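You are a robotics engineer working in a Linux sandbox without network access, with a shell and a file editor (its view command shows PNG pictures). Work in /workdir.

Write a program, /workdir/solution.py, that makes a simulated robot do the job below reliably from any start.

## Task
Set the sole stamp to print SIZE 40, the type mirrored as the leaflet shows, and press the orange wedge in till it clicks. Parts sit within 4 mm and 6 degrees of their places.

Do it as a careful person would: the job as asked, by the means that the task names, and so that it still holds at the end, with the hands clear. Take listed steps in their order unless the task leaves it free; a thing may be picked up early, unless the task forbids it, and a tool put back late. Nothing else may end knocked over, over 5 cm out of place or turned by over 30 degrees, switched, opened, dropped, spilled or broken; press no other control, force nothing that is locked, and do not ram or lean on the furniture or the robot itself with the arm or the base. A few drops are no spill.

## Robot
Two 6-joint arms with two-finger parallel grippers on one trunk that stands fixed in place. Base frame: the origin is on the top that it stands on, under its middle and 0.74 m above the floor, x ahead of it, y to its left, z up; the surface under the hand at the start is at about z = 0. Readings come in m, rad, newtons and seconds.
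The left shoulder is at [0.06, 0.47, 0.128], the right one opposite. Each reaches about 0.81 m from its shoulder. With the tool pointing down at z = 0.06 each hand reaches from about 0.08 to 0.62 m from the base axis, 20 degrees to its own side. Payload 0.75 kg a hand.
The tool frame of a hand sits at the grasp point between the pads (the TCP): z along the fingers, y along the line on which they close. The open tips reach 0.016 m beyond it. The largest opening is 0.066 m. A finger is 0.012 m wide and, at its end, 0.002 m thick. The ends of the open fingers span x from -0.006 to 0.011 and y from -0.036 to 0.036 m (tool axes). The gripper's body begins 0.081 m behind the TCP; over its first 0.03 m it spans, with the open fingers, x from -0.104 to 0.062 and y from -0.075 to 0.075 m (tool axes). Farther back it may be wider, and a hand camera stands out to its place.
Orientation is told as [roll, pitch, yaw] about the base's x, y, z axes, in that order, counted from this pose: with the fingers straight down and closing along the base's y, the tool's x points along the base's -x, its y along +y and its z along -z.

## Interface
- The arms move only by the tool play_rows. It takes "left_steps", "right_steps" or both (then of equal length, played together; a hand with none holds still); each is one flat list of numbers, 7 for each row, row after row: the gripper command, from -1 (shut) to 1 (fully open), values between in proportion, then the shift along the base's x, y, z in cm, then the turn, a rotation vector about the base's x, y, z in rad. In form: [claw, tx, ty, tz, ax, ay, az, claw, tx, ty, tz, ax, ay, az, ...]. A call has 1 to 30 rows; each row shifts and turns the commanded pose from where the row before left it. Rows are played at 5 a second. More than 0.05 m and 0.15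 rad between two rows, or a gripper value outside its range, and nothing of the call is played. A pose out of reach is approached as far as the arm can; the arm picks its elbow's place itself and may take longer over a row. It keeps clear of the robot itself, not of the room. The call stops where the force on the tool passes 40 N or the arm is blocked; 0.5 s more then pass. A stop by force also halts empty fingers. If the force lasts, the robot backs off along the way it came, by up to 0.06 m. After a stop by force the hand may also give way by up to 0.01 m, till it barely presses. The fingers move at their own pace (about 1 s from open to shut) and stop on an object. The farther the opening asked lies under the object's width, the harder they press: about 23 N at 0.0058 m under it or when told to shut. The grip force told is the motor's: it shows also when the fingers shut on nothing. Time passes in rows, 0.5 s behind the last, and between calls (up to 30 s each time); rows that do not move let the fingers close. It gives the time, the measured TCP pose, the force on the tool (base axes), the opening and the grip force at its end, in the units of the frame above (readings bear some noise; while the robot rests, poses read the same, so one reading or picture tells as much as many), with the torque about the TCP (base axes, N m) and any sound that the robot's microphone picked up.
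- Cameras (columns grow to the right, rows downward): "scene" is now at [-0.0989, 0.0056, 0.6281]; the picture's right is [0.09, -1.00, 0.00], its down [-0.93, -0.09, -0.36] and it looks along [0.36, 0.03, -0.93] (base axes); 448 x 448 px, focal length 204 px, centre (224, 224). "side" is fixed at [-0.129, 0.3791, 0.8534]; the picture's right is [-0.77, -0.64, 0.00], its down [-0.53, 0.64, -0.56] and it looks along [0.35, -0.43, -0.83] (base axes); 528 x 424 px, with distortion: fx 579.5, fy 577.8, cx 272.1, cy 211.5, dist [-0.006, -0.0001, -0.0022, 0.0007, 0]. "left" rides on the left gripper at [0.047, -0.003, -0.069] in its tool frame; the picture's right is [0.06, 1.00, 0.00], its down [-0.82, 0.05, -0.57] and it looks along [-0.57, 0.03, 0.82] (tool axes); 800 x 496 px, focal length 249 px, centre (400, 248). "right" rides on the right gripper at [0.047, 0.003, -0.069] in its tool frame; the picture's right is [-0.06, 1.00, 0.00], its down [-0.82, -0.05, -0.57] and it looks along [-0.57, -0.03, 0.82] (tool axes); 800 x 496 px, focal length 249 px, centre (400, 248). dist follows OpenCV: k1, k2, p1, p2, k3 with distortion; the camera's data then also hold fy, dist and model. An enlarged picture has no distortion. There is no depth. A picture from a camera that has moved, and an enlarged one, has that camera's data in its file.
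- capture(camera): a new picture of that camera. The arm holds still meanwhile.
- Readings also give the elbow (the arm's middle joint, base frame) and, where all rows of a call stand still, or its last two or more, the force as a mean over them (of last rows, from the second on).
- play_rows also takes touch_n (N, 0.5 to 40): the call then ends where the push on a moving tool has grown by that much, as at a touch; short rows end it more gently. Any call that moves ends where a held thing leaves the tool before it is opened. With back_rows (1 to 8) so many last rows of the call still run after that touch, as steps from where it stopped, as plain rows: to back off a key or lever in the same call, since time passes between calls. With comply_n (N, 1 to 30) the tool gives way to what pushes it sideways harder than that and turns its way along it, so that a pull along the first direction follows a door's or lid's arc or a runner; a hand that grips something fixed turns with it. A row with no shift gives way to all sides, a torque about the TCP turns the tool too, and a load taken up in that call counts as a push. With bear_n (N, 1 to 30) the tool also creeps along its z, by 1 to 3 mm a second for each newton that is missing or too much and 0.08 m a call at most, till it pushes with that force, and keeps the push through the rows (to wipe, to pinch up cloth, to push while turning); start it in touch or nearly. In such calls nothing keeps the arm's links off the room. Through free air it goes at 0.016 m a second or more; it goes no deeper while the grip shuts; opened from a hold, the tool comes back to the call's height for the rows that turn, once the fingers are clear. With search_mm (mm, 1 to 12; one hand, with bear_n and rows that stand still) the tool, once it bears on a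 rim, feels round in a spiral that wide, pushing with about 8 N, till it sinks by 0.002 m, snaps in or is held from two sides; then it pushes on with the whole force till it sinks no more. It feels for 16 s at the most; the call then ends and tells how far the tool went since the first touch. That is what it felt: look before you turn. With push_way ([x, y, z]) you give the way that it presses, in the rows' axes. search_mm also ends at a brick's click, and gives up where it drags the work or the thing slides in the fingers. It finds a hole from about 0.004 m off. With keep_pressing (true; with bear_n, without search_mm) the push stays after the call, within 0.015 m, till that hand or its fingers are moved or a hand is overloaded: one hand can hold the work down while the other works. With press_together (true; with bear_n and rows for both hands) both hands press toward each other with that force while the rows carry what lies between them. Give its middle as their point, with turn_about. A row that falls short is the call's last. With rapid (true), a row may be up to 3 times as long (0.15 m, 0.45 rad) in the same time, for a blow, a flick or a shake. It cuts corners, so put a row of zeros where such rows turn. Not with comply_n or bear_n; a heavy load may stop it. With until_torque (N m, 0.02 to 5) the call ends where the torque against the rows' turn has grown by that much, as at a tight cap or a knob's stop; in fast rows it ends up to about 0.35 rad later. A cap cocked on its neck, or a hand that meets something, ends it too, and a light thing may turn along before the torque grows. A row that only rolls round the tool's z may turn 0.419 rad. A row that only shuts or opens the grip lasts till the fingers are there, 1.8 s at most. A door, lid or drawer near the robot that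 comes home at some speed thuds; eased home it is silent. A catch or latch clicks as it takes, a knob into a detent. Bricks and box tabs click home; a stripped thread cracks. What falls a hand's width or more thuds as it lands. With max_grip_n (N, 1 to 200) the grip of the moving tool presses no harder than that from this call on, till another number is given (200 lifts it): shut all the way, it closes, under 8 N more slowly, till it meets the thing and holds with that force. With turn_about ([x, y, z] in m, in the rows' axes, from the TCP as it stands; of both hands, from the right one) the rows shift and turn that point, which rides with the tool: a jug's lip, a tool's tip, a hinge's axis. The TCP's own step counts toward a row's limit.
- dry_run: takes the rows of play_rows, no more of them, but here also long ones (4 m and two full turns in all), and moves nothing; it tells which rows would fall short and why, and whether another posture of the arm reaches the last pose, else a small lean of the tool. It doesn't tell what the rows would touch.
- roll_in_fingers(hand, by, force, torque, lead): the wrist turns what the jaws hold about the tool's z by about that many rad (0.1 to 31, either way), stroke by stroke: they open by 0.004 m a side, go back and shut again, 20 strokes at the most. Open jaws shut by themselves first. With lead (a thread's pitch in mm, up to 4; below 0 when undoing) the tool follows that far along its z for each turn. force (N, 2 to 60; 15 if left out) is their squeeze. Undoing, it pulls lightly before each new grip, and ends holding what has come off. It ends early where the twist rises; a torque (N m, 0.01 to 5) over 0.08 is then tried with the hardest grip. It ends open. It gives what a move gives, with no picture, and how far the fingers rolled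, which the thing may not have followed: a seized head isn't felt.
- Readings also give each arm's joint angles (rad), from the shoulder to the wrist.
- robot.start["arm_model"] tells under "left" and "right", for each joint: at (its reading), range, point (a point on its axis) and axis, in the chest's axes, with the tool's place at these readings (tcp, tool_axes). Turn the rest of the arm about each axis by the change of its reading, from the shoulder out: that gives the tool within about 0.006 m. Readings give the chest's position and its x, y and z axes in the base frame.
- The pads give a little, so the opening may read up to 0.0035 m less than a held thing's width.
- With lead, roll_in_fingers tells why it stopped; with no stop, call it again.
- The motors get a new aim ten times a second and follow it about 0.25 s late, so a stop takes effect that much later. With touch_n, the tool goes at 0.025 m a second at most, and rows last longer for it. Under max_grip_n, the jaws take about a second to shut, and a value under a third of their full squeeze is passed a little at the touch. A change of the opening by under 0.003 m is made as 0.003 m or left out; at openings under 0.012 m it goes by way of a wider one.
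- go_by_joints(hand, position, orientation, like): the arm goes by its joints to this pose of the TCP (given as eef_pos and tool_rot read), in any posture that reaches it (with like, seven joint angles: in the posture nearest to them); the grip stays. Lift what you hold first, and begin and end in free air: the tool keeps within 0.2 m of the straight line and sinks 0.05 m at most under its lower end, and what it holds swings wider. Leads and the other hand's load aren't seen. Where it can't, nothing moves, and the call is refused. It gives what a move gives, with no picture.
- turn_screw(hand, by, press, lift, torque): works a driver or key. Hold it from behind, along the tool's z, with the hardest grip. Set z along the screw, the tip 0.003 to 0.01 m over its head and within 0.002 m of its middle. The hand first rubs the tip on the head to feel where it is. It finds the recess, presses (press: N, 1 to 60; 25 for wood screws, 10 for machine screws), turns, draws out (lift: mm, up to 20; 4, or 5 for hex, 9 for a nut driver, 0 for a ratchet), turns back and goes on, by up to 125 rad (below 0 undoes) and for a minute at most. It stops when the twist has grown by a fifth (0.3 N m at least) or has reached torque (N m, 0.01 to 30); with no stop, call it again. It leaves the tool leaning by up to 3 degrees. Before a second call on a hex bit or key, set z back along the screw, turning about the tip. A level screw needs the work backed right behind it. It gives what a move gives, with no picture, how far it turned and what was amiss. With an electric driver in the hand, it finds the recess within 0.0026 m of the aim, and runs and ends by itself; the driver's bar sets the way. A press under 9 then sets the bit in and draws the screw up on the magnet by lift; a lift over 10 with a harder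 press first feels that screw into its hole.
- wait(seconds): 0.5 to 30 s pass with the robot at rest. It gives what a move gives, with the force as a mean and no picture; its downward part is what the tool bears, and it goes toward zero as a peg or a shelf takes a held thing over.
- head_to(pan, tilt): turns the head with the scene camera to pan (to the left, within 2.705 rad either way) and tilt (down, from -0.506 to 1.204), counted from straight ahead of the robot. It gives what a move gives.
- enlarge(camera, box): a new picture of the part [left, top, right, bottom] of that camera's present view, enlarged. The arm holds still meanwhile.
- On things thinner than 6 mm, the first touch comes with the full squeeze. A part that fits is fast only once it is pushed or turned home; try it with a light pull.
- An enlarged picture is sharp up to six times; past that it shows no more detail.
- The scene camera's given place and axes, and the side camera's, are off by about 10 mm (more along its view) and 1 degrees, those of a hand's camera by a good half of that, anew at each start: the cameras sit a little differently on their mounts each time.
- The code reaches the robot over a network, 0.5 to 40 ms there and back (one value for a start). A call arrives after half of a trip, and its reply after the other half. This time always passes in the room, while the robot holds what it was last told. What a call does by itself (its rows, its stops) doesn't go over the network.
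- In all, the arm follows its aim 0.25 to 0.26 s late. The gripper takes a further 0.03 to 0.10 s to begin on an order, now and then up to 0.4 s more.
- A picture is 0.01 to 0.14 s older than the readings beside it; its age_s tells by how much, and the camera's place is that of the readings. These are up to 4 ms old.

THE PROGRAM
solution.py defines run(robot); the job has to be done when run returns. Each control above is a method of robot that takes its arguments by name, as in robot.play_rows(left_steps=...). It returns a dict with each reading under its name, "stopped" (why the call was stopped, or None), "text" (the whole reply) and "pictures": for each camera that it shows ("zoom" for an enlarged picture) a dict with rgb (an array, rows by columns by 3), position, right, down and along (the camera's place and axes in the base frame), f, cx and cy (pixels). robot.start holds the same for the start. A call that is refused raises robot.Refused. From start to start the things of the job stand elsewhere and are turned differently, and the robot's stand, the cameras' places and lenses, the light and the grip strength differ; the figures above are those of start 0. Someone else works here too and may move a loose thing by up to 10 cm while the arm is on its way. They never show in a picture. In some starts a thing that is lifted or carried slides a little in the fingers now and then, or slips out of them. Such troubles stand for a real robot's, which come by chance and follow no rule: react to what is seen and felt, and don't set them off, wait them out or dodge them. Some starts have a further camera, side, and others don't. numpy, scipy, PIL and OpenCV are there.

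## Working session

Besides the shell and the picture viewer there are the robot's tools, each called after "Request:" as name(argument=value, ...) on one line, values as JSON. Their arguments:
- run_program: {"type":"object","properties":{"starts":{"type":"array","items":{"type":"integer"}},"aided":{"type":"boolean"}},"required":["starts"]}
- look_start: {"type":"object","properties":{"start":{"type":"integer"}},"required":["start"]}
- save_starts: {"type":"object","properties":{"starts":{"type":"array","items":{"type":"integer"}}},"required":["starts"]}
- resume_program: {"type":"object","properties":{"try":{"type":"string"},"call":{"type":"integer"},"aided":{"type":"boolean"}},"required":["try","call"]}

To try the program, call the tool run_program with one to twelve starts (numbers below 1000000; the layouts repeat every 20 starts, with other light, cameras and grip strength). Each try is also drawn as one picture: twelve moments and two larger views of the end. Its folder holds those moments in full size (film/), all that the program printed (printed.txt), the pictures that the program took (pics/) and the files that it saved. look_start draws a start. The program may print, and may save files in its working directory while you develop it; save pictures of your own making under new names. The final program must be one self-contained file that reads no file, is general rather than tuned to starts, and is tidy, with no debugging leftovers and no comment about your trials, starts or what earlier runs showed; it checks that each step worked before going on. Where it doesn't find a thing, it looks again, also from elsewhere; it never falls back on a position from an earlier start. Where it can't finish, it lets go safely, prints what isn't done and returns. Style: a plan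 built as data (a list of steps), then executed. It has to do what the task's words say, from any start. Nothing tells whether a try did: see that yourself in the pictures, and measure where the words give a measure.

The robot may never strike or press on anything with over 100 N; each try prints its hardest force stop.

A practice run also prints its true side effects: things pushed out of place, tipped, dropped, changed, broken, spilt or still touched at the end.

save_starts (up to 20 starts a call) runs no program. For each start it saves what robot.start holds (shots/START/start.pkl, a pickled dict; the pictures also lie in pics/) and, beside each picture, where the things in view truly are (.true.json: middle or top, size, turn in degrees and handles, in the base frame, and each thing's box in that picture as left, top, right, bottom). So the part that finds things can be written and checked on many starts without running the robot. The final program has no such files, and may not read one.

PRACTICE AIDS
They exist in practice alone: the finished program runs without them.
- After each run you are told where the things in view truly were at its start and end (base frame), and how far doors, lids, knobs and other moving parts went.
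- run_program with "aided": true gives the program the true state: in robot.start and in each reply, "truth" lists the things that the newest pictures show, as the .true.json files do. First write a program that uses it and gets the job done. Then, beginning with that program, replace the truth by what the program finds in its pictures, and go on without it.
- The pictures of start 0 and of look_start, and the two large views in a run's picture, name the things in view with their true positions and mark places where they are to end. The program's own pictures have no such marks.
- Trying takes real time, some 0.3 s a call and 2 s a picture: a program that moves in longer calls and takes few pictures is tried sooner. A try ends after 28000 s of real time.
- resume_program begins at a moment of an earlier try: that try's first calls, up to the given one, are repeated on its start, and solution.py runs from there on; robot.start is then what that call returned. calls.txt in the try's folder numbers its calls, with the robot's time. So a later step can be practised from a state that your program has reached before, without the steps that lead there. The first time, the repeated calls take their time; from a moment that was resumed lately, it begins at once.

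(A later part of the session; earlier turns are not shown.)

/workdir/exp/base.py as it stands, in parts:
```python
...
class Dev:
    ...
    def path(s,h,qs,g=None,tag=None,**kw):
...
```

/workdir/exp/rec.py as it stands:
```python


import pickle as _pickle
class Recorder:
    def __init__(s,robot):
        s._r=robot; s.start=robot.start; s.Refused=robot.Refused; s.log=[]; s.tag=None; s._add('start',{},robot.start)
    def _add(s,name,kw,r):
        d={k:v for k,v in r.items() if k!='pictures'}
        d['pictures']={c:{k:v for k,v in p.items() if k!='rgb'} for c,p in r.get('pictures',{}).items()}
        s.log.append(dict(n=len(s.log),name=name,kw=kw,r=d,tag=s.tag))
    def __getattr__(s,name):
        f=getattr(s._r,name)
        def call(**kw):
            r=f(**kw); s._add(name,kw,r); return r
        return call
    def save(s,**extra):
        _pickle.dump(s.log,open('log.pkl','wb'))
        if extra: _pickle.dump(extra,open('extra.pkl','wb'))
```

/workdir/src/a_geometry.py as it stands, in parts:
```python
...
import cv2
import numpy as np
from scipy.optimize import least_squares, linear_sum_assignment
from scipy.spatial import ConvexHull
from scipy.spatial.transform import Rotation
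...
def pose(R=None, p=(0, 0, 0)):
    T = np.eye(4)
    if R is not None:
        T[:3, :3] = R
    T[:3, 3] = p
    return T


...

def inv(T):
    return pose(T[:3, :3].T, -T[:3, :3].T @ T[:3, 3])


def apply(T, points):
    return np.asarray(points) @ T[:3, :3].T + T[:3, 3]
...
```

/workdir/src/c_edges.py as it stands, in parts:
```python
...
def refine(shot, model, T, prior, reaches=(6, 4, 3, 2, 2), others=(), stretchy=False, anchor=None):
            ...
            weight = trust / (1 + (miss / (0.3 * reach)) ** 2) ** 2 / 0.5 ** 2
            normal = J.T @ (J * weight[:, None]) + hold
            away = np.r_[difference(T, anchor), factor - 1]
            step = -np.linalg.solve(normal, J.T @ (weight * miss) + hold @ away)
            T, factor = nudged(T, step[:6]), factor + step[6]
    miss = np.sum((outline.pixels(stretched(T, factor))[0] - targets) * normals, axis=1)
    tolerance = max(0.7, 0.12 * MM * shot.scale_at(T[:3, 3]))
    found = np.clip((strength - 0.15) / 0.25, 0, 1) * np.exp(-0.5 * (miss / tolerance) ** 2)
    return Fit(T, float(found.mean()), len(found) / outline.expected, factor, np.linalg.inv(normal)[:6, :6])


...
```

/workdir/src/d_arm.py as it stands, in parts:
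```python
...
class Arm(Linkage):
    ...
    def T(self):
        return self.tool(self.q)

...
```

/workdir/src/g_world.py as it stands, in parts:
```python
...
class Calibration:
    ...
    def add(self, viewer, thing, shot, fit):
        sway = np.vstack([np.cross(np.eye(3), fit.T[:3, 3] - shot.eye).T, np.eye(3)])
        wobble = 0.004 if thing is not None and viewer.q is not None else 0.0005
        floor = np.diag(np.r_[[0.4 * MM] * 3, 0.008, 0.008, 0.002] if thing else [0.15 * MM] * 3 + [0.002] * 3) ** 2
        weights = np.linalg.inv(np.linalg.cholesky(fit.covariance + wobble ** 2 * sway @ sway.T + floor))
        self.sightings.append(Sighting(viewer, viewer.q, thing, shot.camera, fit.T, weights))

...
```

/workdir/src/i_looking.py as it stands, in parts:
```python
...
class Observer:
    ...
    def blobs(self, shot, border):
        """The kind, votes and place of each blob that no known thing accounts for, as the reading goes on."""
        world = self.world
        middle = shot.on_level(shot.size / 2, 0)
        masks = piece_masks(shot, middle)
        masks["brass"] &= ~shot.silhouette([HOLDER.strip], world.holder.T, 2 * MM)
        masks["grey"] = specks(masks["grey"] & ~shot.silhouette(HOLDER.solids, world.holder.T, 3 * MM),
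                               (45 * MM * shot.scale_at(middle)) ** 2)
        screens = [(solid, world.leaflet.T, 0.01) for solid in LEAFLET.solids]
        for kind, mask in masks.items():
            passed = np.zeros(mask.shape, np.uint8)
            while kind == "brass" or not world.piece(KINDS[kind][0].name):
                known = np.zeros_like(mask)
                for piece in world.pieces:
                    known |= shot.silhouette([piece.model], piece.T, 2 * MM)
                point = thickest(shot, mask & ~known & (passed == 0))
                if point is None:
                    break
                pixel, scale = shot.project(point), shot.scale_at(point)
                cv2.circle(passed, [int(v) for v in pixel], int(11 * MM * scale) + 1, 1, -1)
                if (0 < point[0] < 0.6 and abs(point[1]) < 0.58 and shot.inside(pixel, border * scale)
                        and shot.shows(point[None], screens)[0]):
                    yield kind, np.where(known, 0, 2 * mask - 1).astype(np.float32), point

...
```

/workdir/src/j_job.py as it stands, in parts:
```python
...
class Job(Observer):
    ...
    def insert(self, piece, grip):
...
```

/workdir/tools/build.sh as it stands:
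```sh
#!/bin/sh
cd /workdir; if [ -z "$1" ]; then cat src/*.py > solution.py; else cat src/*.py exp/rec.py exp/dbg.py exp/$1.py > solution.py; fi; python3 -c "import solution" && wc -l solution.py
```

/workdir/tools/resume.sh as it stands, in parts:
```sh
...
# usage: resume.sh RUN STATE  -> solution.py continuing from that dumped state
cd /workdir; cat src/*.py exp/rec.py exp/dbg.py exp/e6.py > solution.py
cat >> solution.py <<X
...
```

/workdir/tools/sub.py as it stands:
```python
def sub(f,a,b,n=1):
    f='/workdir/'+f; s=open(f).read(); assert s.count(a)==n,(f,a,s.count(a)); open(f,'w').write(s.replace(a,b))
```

```bash
cd /workdir && python3 - <<'E'
import sys; sys.path.insert(0,'tools')
from sub import sub
sub('src/a_geometry.py','''def inv(T):
    return pose(T[:3, :3].T, -T[:3, :3].T @ T[:3, 3])


''','')
sub('src/a_geometry.py','import numpy as np\n','import numpy as np\nfrom numpy.linalg import inv\n')
sub('src/c_edges.py','np.linalg.inv(normal)','inv(normal)')
sub('src/g_world.py','np.linalg.inv(np.linalg.cholesky','inv(np.linalg.cholesky')
sub('src/i_looking.py','0 < point[0] < 0.6 and abs(point[1]) < 0.58','0 < point[0] < 0.57 and abs(point[1]) < 0.53')
# call cap for debug builds
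sub('exp/rec.py',"            r=f(**kw); s._add(name,kw,r); return r","            if len(s.log)>_CAP[0]: raise RuntimeError('call cap')\n            r=f(**kw); s._add(name,kw,r); return r")
sub('exp/rec.py',"class Recorder:","_CAP=[700]\nclass Recorder:")
E
cat src/b_models.py src/c_edges.py src/e_landmarks.py
```

```text
# ---------------------------------------------------------------- the things of the job
# A model's lines(eye) lists (start, end, outward, cue). The cue weighs the log colour channels
# to a value that falls outward across the edge; it is None where any step will do.

DARK = np.full(3, -0.5)
BRASS, ORANGE, BROWN = np.array([-0.5, 1.9, -1.4]), np.array([1.2, -1.2, 0]), np.array([0.8, 0, -0.8])


def rectangle(low, high, height, cue=None):
    """The four edges of a level rectangle."""
    (x0, y0), (x1, y1) = low, high
    corners = np.array([(x0, y0, height), (x1, y0, height), (x1, y1, height), (x0, y1, height)])
    return [(corners[k], corners[(k + 1) % 4], way, cue) for k, way in enumerate((-Y, X, Y, -X))]


def segment_distance(points, starts, ends):
    """Distances (points, segments) in any number of dimensions."""
    way, offset = ends - starts, points[:, None] - starts
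    along = np.clip(np.sum(offset * way, axis=2) / np.maximum(np.sum(way * way, axis=1), 1e-12), 0, 1)
    return np.linalg.norm(offset - along[..., None] * way, axis=2)


class Body(Solid):
    """A convex thing of one colour."""

    def __init__(self, points, cue):
        super().__init__(points)
        self.cue = cue

    def lines(self, eye):
        middles = self.edges.mean(axis=1)
        normals = self.planes[self.edge_faces, :3]
        facing = np.einsum("efc,ec->ef", normals, unit(eye - middles))
        lines = []
        for ends, middle, pair, (one, other) in zip(self.edges, middles, normals, facing):
            if one * other <= 0:
                lines.append((*ends, pair.sum(axis=0), self.cue))
            elif min(one, other) > 0.12 and pair[0] @ pair[1] < 0.9:
                lines.append((*ends, middle, None))
        return lines


class Part(Body):
    """A block about its middle: x runs along the row and z from its tapered foot to its face.

    Sizes are in mm; strokes are the centre lines of the raised glyph, as seen from above.
    """

    STROKE = 1.2 * MM

    def __init__(self, name, width, strokes=(), two_way=False, height=26, taper=2, inset=(1.4, 1.4),
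                 cue=BRASS):
        half = np.array([width, 22, height]) / 2
        foot = box_corners(-half + (*inset, 0), half * (1, 1, -1) - (*inset, 0))
        super().__init__(np.vstack([box_corners(-half + taper * Z, half), foot]) * MM, cue)
        self.name, self.two_way, self.size, self.taper = name, two_way, 2 * half * MM, taper * MM
        self.solids = [block(-half, half)]
        pieces = []
        for stroke in strokes:
            for start, end in itertools.pairwise(np.array([(x, y, half[2] + 0.5) for x, y in stroke])):
                pieces += itertools.pairwise(np.linspace(start, end, int(norm(end - start) / 4) + 2))
        self.strokes = np.array(pieces).reshape(-1, 2, 3) * MM

    def lines(self, eye):
        lines = super().lines(eye)
        sight = unit(eye - self.high * Z)
        if len(self.strokes) and sight[2] > 0.35:
            flat = self.strokes - (self.strokes @ sight)[..., None] * sight
            beside = unit(np.cross(flat[:, 1] - flat[:, 0], sight)) * self.STROKE
            for side in (beside, -beside):
                nearest = segment_distance(flat.mean(axis=1) + side, flat[:, 0], flat[:, 1]).min(axis=1)
                free = nearest > 0.95 * self.STROKE
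                lines += [(*(ends + way), way, DARK) for ends, way in zip(self.strokes[free], side[free])]
        return lines


def half_turned(points):
    """A stroke that goes on as its own image after half a turn."""
    return points + [(-x, -y) for x, y in points[::-1]]


OVAL = [(4.3 * np.sin(a), 7.9 * np.cos(a)) for a in np.linspace(0, 2 * np.pi, 15)]
PARTS = {part.name: part for part in (
    Part("0", 15, [OVAL], True),
    Part("4", 19, [[(-3.5, -8), (-3.5, 8), (6.7, -3.1), (-6.7, -3.1)]]),
    Part("E", 14, [[(-4.1, 8), (4, 8), (4, -8), (-4.1, -8)], [(-2.5, 0), (4, 0)]]),
    Part("Z", 17, [half_turned([(5.6, 8), (-5.6, 8)])], True),
    Part("I", 11, [[(0, 8), (0, -8)], [(-2, 8), (2, 8)], [(-2, -8), (2, -8)]], True),
    Part("S", 16, [half_turned([(-4.2, 5.7), (-2.5, 7.4), (0, 8), (2.6, 7.4), (4.5, 5.4), (4.6, 2.8),
                                (2.2, 0.5)])], True),
    Part("7", 12, [[(3.1, 8), (-3.1, 8), (0.8, -8)]]),
    Part("L", 13, [[(3.7, 8), (3.7, -8), (-3.7, -8)]]),
    Part("R", 18, [[(6.2, -8), (6.2, 8), (0, 8), (-3.2, 7.2), (-5.1, 5.2), (-5.1, 2.8), (-3.2, 0.8),
                    (0, 0), (6.2, 0)], [(0, 0), (-6, -8)]]),
    Part("3", 20, [[(6.4, 5.9), (3.5, 7.5), (0, 7.9), (-3.7, 7.1), (-6, 5.1), (-6.1, 3), (-3.8, 0.8),
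                    (0.7, 0), (-4, -0.9), (-6.3, -3), (-6.2, -5.2), (-3.7, -7.2), (0, -7.9),
                    (3.6, -7.5), (6.7, -5.9)]]),
    Part("spacer", 10, two_way=True, height=23, cue=None),
    Part("wedge", 16, two_way=True, height=34, taper=11, inset=(3.2, 1.2), cue=ORANGE),
)}
TYPE = ("0", "4", "spacer", "E", "Z", "I", "S")
ROW = (*TYPE, "wedge")


class Holder:
    """The origin lies in the middle of the slot's mouth; the row runs along x and reads upright to y."""

    height = 28 * MM
    slot = np.array([60.7, 11.75, 12.0]) * MM
    strip = block((-60, -29, 0), (60, -24, 0.5))
    plain_top = block((-66, -30, -1), (66, 30, 0))
    body = Body(box_corners((-85, -32, -26), (85, 32, 0)) * MM, DARK)
    tab = block((-30, 32, -26), (30, 62, -8))
    solids = [block((-85, -32, -28), (85, -11.75, 0)), block((-85, 11.75, -28), (85, 32, 0)),
              block((-85, -12, -28), (-60.7, 12, 0)), block((60.7, -12, -28), (85, 12, 0)),
              block((-61, -12, -28), (61, 12, -12)), tab]

    def lines(self, eye):
        lines = [line for line in self.body.lines(eye)
                 if not (eye[1] > 0 and max(line[0][2], line[1][2]) < -0.01 and min(line[0][1], line[1][1]) > 0)]
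        lines += rectangle(self.strip.low[:2], self.strip.high[:2], self.strip.high[2], 0.5 * BRASS)
        for start, end, way, _ in rectangle(-self.slot[:2], self.slot[:2], 0):
            lines.append((start, end, way, DARK if unit(eye - start) @ way < -0.05 else None))
        return lines


class Board(Body):
    """The origin lies in the middle of its top."""

    height = 8 * MM

    def __init__(self):
        super().__init__(box_corners((-90, -85, -8), (90, 85, 0)) * MM, BROWN)
        self.solids = [self]


class Leaflet:
    """A sheet that leans back toward y from its foot, in the middle of which the origin lies."""

    height = 0.0
    corners = np.array([(-210, 0, 7), (210, 0, 7), (210, 149, 265), (-210, 149, 265)]) * MM
    solids = [Solid(np.vstack([corners, corners * (1, 1, 0)]))]

    def lines(self, eye):
        return [(self.corners[k - 1], self.corners[k], way, None) for k, way in enumerate((-X, -Y, X, Z))]


class Fingers:
    """The tips of both fingers at one opening, in the tool frame."""

    def __init__(self, gap):
        self.edges = []
        for side in (1, -1):
            near, far = (np.array([x, side * (gap / 2 / MM - 0.15), 15.9]) for x in (9, -1))
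            outer = near + (0, side * 1.57, 0)
            for start, end, outward in ((near, outer, (1, 0, 1)), (near, far, (0, -side, 1)),
                                        (far, far + (-10.8, side * 3, -30), (-1, -0.3 * side, 0)),
                                        (outer, outer + (4.4, side * 9.85, -22), (1, side, 1))):
                self.edges.append((start * MM, end * MM, np.array(outward, float), DARK))

    def lines(self, eye):
        return self.edges


def finger(side):
    """The lower and the upper half of a shut finger."""
    tip, middle = box_corners((-1, 0, 16), (9, 1.7, 16)), box_corners((-12, 0, -14), (15, 15, -14))
    root = np.vstack([box_corners((-31, 0, -45), (28, 29, -45)), box_corners((-24, 0, -78), (22, 29, -78))])
    return [Solid(np.vstack(halves) * (1, side, 1) * MM) for halves in ((tip, middle), (middle, root))]


def slab(outline, half_width):
    """A plate along y with this outline in (x, z); in mm."""
    return Solid(np.array([(x, y, z) for x, z in outline for y in (-half_width, half_width)]) * MM)


def drum(x, y, radius, height):
    """An upright cylinder; in mm."""
    return Solid(np.array([(x + radius * np.cos(a), y + radius * np.sin(a), z)
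                           for a in np.arange(15, 360, 30) * DEG for z in (0, height)]) * MM)


HOLDER, BOARD, LEAFLET = Holder(), Board(), Leaflet()
TABLE = block((-2000, -2000, -100), (2000, 2000, 0))
TRUNK = [drum(0, 0, 51, 48), block((-34, -34, 0), (34, 34, 65)), drum(0, 0, 33, 103),
         slab([(-20, 100), (18, 100), (-130, 650), (-260, 650)], 20)]
ARM_BASES = [drum(60, y, *size) for y in (-470, 470) for size in ((102, 82), (55, 150))]
ROBOT = Obstacles([Placed(solid, np.eye(4), 6 * MM) for solid in TRUNK]
                  + [Placed(solid, np.eye(4), 20 * MM) for solid in ARM_BASES])
FINGERS = {side: finger(side) for side in (1, -1)}
FINGERTIP = np.array([4, 0, 16]) * MM
HAND_BODY = [block((-25, -78, -102), (25, 78, -76)),
             slab([(45, -68), (63, -80), (63, -96), (20, -96), (20, -80)], 15),
             slab([(-100, -97), (-117, -120), (-75, -141), (-30, -136), (-30, -116)], 25),
             block((-42, -42, -235), (42, 42, -100))]
FOREARM = block((-35, -35, 0), (35, 35, 300))


# ---------------------------------------------------------------- fitting models to pictures

def camera_pose(picture):
    axes = np.column_stack([picture["right"], picture["down"], picture["along"]])
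    return pose(Rotation.from_matrix(axes).as_matrix(), picture["position"])


class Shot:
    """A picture with its pinhole camera, and the bodies that may cover parts of it."""

    def __init__(self, picture, camera=None, covers=()):
        self.camera = camera_pose(picture) if camera is None else camera
        self.covers = list(covers)
        self.f = float(picture["f"])
        self.centre = np.array([picture["cx"], picture["cy"]], float) - 0.5
        self.rgb = cv2.GaussianBlur(np.asarray(picture["rgb"], np.float32), (0, 0), 0.7)
        self.log = np.log(self.rgb + 8)
        self.size = np.array(self.rgb.shape[1::-1])

    @property
    def eye(self):
        return self.camera[:3, 3]

    def project(self, points):
        local = (np.asarray(points) - self.eye) @ self.camera[:3, :3]
        return local[..., :2] / np.maximum(local[..., 2:], 1e-3) * self.f + self.centre

    def rays(self, pixels):
        flat = (np.asarray(pixels, float) - self.centre) / self.f
        return np.concatenate([flat, np.ones_like(flat[..., :1])], axis=-1) @ self.camera[:3, :3].T

    def on_level(self, pixels, height):
        rays = self.rays(pixels)
        return self.eye + rays * (height - self.eye[2]) / np.minimum(rays[..., 2:], -1e-3)

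    def scale_at(self, point):
        """Pixels to a metre at that point."""
        return self.f / max((point - self.eye) @ self.camera[:3, 2], 1e-3)

    def inside(self, pixels, border=3):
        return np.all((pixels > border) & (pixels < self.size - 1 - border), axis=-1)

    def silhouette(self, solids, T, grow=0.0):
        """The mask of what these solids cover, grown by so many metres."""
        mask = np.zeros(self.size[::-1], np.uint8)
        width = int(2 * grow * self.scale_at(T[:3, 3]) + 0.5)
        for solid in solids:
            pixels = np.clip(self.project(apply(T, solid.corners)), -1e4, 1e4)
            hull = cv2.convexHull(np.round(16 * pixels).astype(np.int32))
            cv2.fillConvexPoly(mask, hull, 1, shift=4)
            if width:
                cv2.polylines(mask, [hull], True, 1, min(width, 200), shift=4)
        return mask > 0

    def shows(self, points, others=()):
        seen = self.inside(self.project(points))
        for solid, T, margin in self.covers + list(others):
            back = inv(T)
            seen &= ~solid.hides(apply(back, self.eye), apply(back, points), margin)
        return seen


def enlarged(robot, name, lens, camera, point, zoom, covers=()):
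    """An enlarged shot round a point; lens is any whole picture of that camera."""
    local = apply(inv(camera), point)
    size = np.array(np.shape(lens["rgb"])[1::-1])
    half = size / (2 * zoom)
    middle = np.clip(local[:2] / local[2] * lens["f"] + (lens["cx"], lens["cy"]), half, size - half)
    reply = robot.enlarge(camera=name, box=[float(v) for v in (*(middle - half), *(middle + half))])
    return Shot(reply["pictures"]["zoom"], camera, covers)


def sample(image, pixels):
    """Values of an image at a two-dimensional array of pixels."""
    return cv2.remap(image, pixels.astype(np.float32), None, cv2.INTER_LINEAR,
                     borderMode=cv2.BORDER_REPLICATE)


class Outline:
    """Points along those edges of a model that a shot shows."""

    def __init__(self, shot, model, T, others=(), count=260):
        lines = model.lines(apply(inv(T), shot.eye))
        ends = np.array([line[:2] for line in lines])
        lengths = np.linalg.norm(np.diff(shot.project(apply(T, ends)), axis=1)[:, 0], axis=1)
        lengths = np.minimum(lengths, 900)
        numbers = np.maximum((lengths / max(lengths.sum() / count, 2.0)).astype(int), lengths > 5)
        line = np.repeat(np.arange(len(lines)), numbers)
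        along = np.concatenate([(np.arange(n) + 1) / (n + 1) for n in numbers])
        points = ends[line, 0] + (ends[line, 1] - ends[line, 0]) * along[:, None]
        self.expected = len(points)
        keep = shot.shows(apply(T, points), others) if len(points) else np.zeros(0, bool)
        self.line, self.points = line[keep], points[keep]
        self.tangents = unit(ends[:, 1] - ends[:, 0])[self.line]
        self.outward = np.array([item[2] for item in lines], float)[self.line]
        self.cues = np.array([(0, 0, 0) if item[3] is None else item[3] for item in lines],
                             np.float32)[self.line]
        self.shot = shot

    def pixels(self, T):
        """The points in the picture, and the outward normals of their edges."""
        def place(points):
            return self.shot.project(apply(T, points))
        at = place(self.points)
        way = unit(place(self.points + 1e-4 * self.tangents) - at)
        normals = np.column_stack([-way[:, 1], way[:, 0]])
        flip = np.sum(normals * (place(self.points + 1e-4 * self.outward) - at), axis=1) < 0
        return at, np.where(flip[:, None], -normals, normals)

    def strength(self, steps):
        """From 0 to 1: how well colour steps (points, any, 3) agree with the cues."""
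        cued = -np.einsum("nsc,nc->ns", steps, self.cues)
        value = np.where(self.cues.any(axis=1)[:, None], cued, np.linalg.norm(steps, axis=2))
        return np.maximum(value, 0) / (np.maximum(value, 0) + 0.12)

    def trace(self, T, reach):
        """Where each point's edge lies in the picture, within reach pixels of the model's."""
        at, normals = self.pixels(T)
        offsets = np.arange(-int(reach) - 3, int(reach) + 4, dtype=float)
        grid = at[:, None] + normals[:, None] * offsets[None, :, None]
        sideways = np.column_stack([normals[:, 1], -normals[:, 0]])[:, None]
        spread = 2.0 if np.ptp(at, axis=0).max() > 90 else 1.0
        profile = sum(sample(self.shot.rgb, grid + k * spread * sideways) for k in (-1, 0, 1)) / 3
        slope = profile[:, 2:] - profile[:, :-2]
        logs = np.log(profile + 8)
        strength = self.strength(logs[:, 2:] - logs[:, :-2])
        sharp = np.linalg.norm(slope, axis=2)
        peak = (sharp[:, 1:-1] >= sharp[:, 2:]) & (sharp[:, 1:-1] > sharp[:, :-2])
        strength = np.maximum.reduce([strength[:, 1:-1], strength[:, 2:], strength[:, :-2]]) * peak
        offsets = offsets[2:-2]
        best = np.argmax(strength ** 2 * np.exp(-(offsets / reach) ** 2), axis=1)
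        rows = np.arange(len(at))
        before, top, after = (sharp[rows, best + k] for k in range(3))
        fine = np.clip(0.5 * (before - after) / np.minimum(before - 2 * top + after, -1e-6), -1, 1)
        return at + normals * (offsets[best] + fine)[:, None], normals, strength[rows, best]


@dataclass
class Fit:
    T: np.ndarray
    support: float = 0.0
    seen: float = 0.0
    stretch: float = 1.0
    covariance: np.ndarray = None


def stiffness(shift, turn):
    """The weights of a prior with these spreads (each one value or three, in base axes)."""
    return np.diag(1 / np.r_[np.broadcast_to(shift, 3), np.broadcast_to(turn, 3)])


def stretched(T, factor):
    return T @ np.diag([factor, 1, 1, 1])


def refine(shot, model, T, prior, reaches=(6, 4, 3, 2, 2), others=(), stretchy=False, anchor=None):
    """Move a model from T on, held to anchor by the prior, till its edges lie on the picture's."""
    anchor = T if anchor is None else anchor
    factor = 1.0
    hold = np.zeros((7, 7))
    hold[:6, :6], hold[6, 6] = prior.T @ prior, 1 / (0.25 if stretchy else 1e-5) ** 2
    for reach in reaches:
        outline = Outline(shot, model, T, others)
        if len(outline.points) < 12:
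            return Fit(T)
        targets, normals, strength = outline.trace(stretched(T, factor), reach)
        trust = np.clip((strength - 0.2) / 0.4, 0, 1) / np.sqrt(np.bincount(outline.line)[outline.line])
        for _ in range(3):
            points = apply(stretched(T, factor), outline.points)
            local = (points - shot.eye) @ shot.camera[:3, :3]
            miss = np.sum((shot.project(points) - targets) * normals, axis=1)
            inward = -np.sum(normals * local[:, :2], axis=1) / local[:, 2]
            pull = np.column_stack([normals, inward]) * shot.f / local[:, 2:] @ shot.camera[:3, :3].T
            J = np.column_stack([pull, np.cross(points - T[:3, 3], pull),
                                 pull @ T[:3, 0] * outline.points[:, 0]])
            weight = trust / (1 + (miss / (0.3 * reach)) ** 2) ** 2 / 0.5 ** 2
            normal = J.T @ (J * weight[:, None]) + hold
            away = np.r_[difference(T, anchor), factor - 1]
            step = -np.linalg.solve(normal, J.T @ (weight * miss) + hold @ away)
            T, factor = nudged(T, step[:6]), factor + step[6]
    miss = np.sum((outline.pixels(stretched(T, factor))[0] - targets) * normals, axis=1)
    tolerance = max(0.7, 0.12 * MM * shot.scale_at(T[:3, 3]))
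    found = np.clip((strength - 0.15) / 0.25, 0, 1) * np.exp(-0.5 * (miss / tolerance) ** 2)
    return Fit(T, float(found.mean()), len(found) / outline.expected, factor, inv(normal)[:6, :6])


def sweep(shot, model, T, radius, turn, zoom, others=(), keep=3):
    """The poses near T, up to radius aside, at which a model's edges meet most colour steps."""
    outline = Outline(shot, model, T, others, count=130)
    if len(outline.points) < 12:
        return []
    at, normals = outline.pixels(T)
    span = radius * shot.scale_at(T[:3, 3])
    extent = np.ptp(at, axis=0).max() / 2
    cell = max(1.5, span / 16, extent / 70)
    blurred = cv2.GaussianBlur(shot.log, (0, 0), 0.6 * cell)
    ticks = np.arange(-np.ceil(span / cell), np.ceil(span / cell) + 1) * cell
    shifts = np.stack(np.meshgrid(ticks, ticks), axis=-1).reshape(-1, 2)
    middle = apply(T, outline.points.mean(axis=0))
    sight = middle - shot.eye

    def steps_of(limit):
        n = min(int(limit * extent / (2 * cell) + 0.5), 2)
        return np.linspace(-limit, limit, 2 * n + 1) if n else [0.0]

    found = []
    for spin, farther in itertools.product(steps_of(turn), steps_of(zoom)):
        moved = pose(rot(unit(sight) * spin), middle + sight * farther) @ pose(p=-middle) @ T
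        at, normals = outline.pixels(moved)
        grid = at[:, None] + shifts[None]
        step = cell * normals[:, None]
        strength = outline.strength(sample(blurred, grid + step) - sample(blurred, grid - step))
        score = (strength ** 2).mean(axis=0).reshape(len(ticks), -1).astype(np.float32)
        peaks = np.flatnonzero(score == cv2.dilate(score, np.ones((3, 3))))
        found += [(score.flat[k], shifts[k], moved) for k in peaks]
    chosen = []
    for _, shift, moved in sorted(found, key=lambda item: -item[0]):
        if all(norm(shift - other) > 2.5 * cell for other, _ in chosen):
            chosen.append((shift, moved))
            if len(chosen) == keep:
                break
    centre = shot.project(middle)
    return [(pose(turn_onto(sight, shot.rays(centre + shift)), shot.eye) @ pose(p=-shot.eye) @ moved, cell)
            for shift, moved in chosen]


def locate(shot, model, T, prior, radius, turn=3 * DEG, zoom=0.04, others=(), keep=3):
    """The best fit of a model that is expected within radius of T."""
    best = Fit(T)
    for start, cell in sweep(shot, model, T, radius, turn, zoom, others, keep):
        wide = max(3.0 * cell, 5)
        fit = refine(shot, model, start, prior, (wide, wide, 0.6 * wide, 0.3 * wide + 1.5, 2.5, 2),
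                     others, anchor=T)
        if fit.support > best.support:
            best = fit
        if best.support > 0.8:
            break
    return best


# ---------------------------------------------------------------- colours and landmarks

def hues(shot):
    """Masks of what is brass, orange, brown and dark grey in a shot."""
    level = shot.log.mean(axis=2)
    pale = (np.ptp(shot.log, axis=2) < 0.3) & (level > np.percentile(level, 60))
    white = np.median(shot.log[pale], axis=0) if pale.mean() > 0.02 else np.full(3, level.max())
    red, green, blue = cv2.GaussianBlur(shot.log - white, (0, 0), 0.7).transpose(2, 0, 1)
    orange = red - green > 0.46
    brass = ~orange & (green - blue > 0.22 + 0.8 * (red - green))
    brown = ~orange & ~brass & (red - blue > 0.27)
    table_level = max(0, np.median(green[brown]) + 0.8) if brown.mean() > 0.3 else 0
    grey = (red - blue < 0.2) & (green < table_level - 0.36)
    return {"brass": brass, "orange": orange, "brown": brown, "grey": grey}


def morph(mask, operation, width):
    size = 2 * int(width / 2) + 1
    kernel = cv2.getStructuringElement(cv2.MORPH_ELLIPSE, (size, size))
    return cv2.morphologyEx(mask.astype(np.uint8), operation, kernel) > 0


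def slabs(shot, mask, height, size):
    """Level poses, turned every way that fits, at which a rectangle of this size stands out in a mask."""
    cell = 4 * MM
    places = np.moveaxis(np.mgrid[0.06:0.62:cell, -0.6:0.6:cell, 0:1][..., 0], 0, -1) + height * Z
    pixels = shot.project(places)
    plan = sample(mask.astype(np.float32), pixels) * shot.inside(pixels)
    ticks = np.moveaxis(np.mgrid[-36:37, -36:37], 0, -1) * cell
    yaws, scores = np.arange(0, 180, 4) * DEG, []
    for yaw in yaws:
        outside = (np.abs(ticks @ rot(Z * yaw)[:2, :2]) - np.array(size) / 2).max(axis=2)
        inner, rim = outside < 0, np.abs(outside - 12 * MM) < 8 * MM
        scores.append(cv2.filter2D(plan, -1, inner / inner.sum() - rim / rim.sum()))
    best, turns = np.max(scores, axis=0), yaws[np.argmax(scores, axis=0)]
    while best.max() > 0.5:
        at = np.unravel_index(best.argmax(), best.shape)
        best[np.linalg.norm(places - places[at], axis=2) < 0.14] = 0
        for quarter in range(0, 4, 1 if np.ptp(size) < 0.04 else 2):
            yield level_pose(*places[at], turns[at] + quarter * 90 * DEG)


LEVEL_PRIOR = stiffness((0.03, 0.03, 0.015), (1.5 * DEG, 1.5 * DEG, 10 * DEG))


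def find_slabs(shot, model, mask, size):
    """The fits of a holder or a board in a shot, best first."""
    fits = [locate(shot, model, T, LEVEL_PRIOR, 0.025, 8 * DEG)
            for T in slabs(shot, mask, model.height, size)]
    kept = []
    for fit in sorted(fits, key=lambda fit: -fit.support):
        apart = all(norm(fit.T[:2, 3] - other.T[:2, 3]) > 0.05 for other in kept)
        if fit.support > 0.5 and fit.seen > 0.7 and apart:
            kept.append(fit)
    return kept


def find_leaflet(shot):
    """The leaflet's fit, from a search of the table's far half for its outline."""
    blurred = cv2.GaussianBlur(shot.log.mean(axis=2), (0, 0), 2)
    slope = np.dstack([cv2.Sobel(blurred, cv2.CV_32F, *order) / 8 for order in ((1, 0), (0, 1))])
    places = np.mgrid[0.2:0.65:0.008, -0.3:0.3:0.008, 0:1].reshape(3, -1).T
    outline = Outline(shot, LEAFLET, level_pose(0.4, 0, 0, -90 * DEG), count=60)
    starts = []
    for yaw in np.arange(-125, -54, 2.5) * DEG:
        normals = outline.pixels(level_pose(0.4, 0, 0, yaw))[1]
        points = outline.points @ rot(Z * yaw).T
        steps = np.abs(np.einsum("psc,sc->ps", sample(slope, shot.project(places[:, None] + points)), normals))
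        scores = (steps / (steps + 0.03)).mean(axis=1)
        starts.append((scores.max(), level_pose(*places[scores.argmax()], yaw)))
    fits = [refine(shot, LEAFLET, T, LEVEL_PRIOR, (8, 6, 4, 3, 2))
            for _, T in sorted(starts, key=lambda start: -start[0])[:4]]
    return max(fits, key=lambda fit: fit.support)
```

```bash
cd /workdir && tools/build.sh e6 && timeout 300 python3 tools/seqtest.py 1 12 2>&1 | tail -4
```

```text
2487 solution.py
12 samples {'ok': 12, 'fail': 0, 'loop': 0} extra moves 0.4166666666666667 cpu 2.3689548539166663
```

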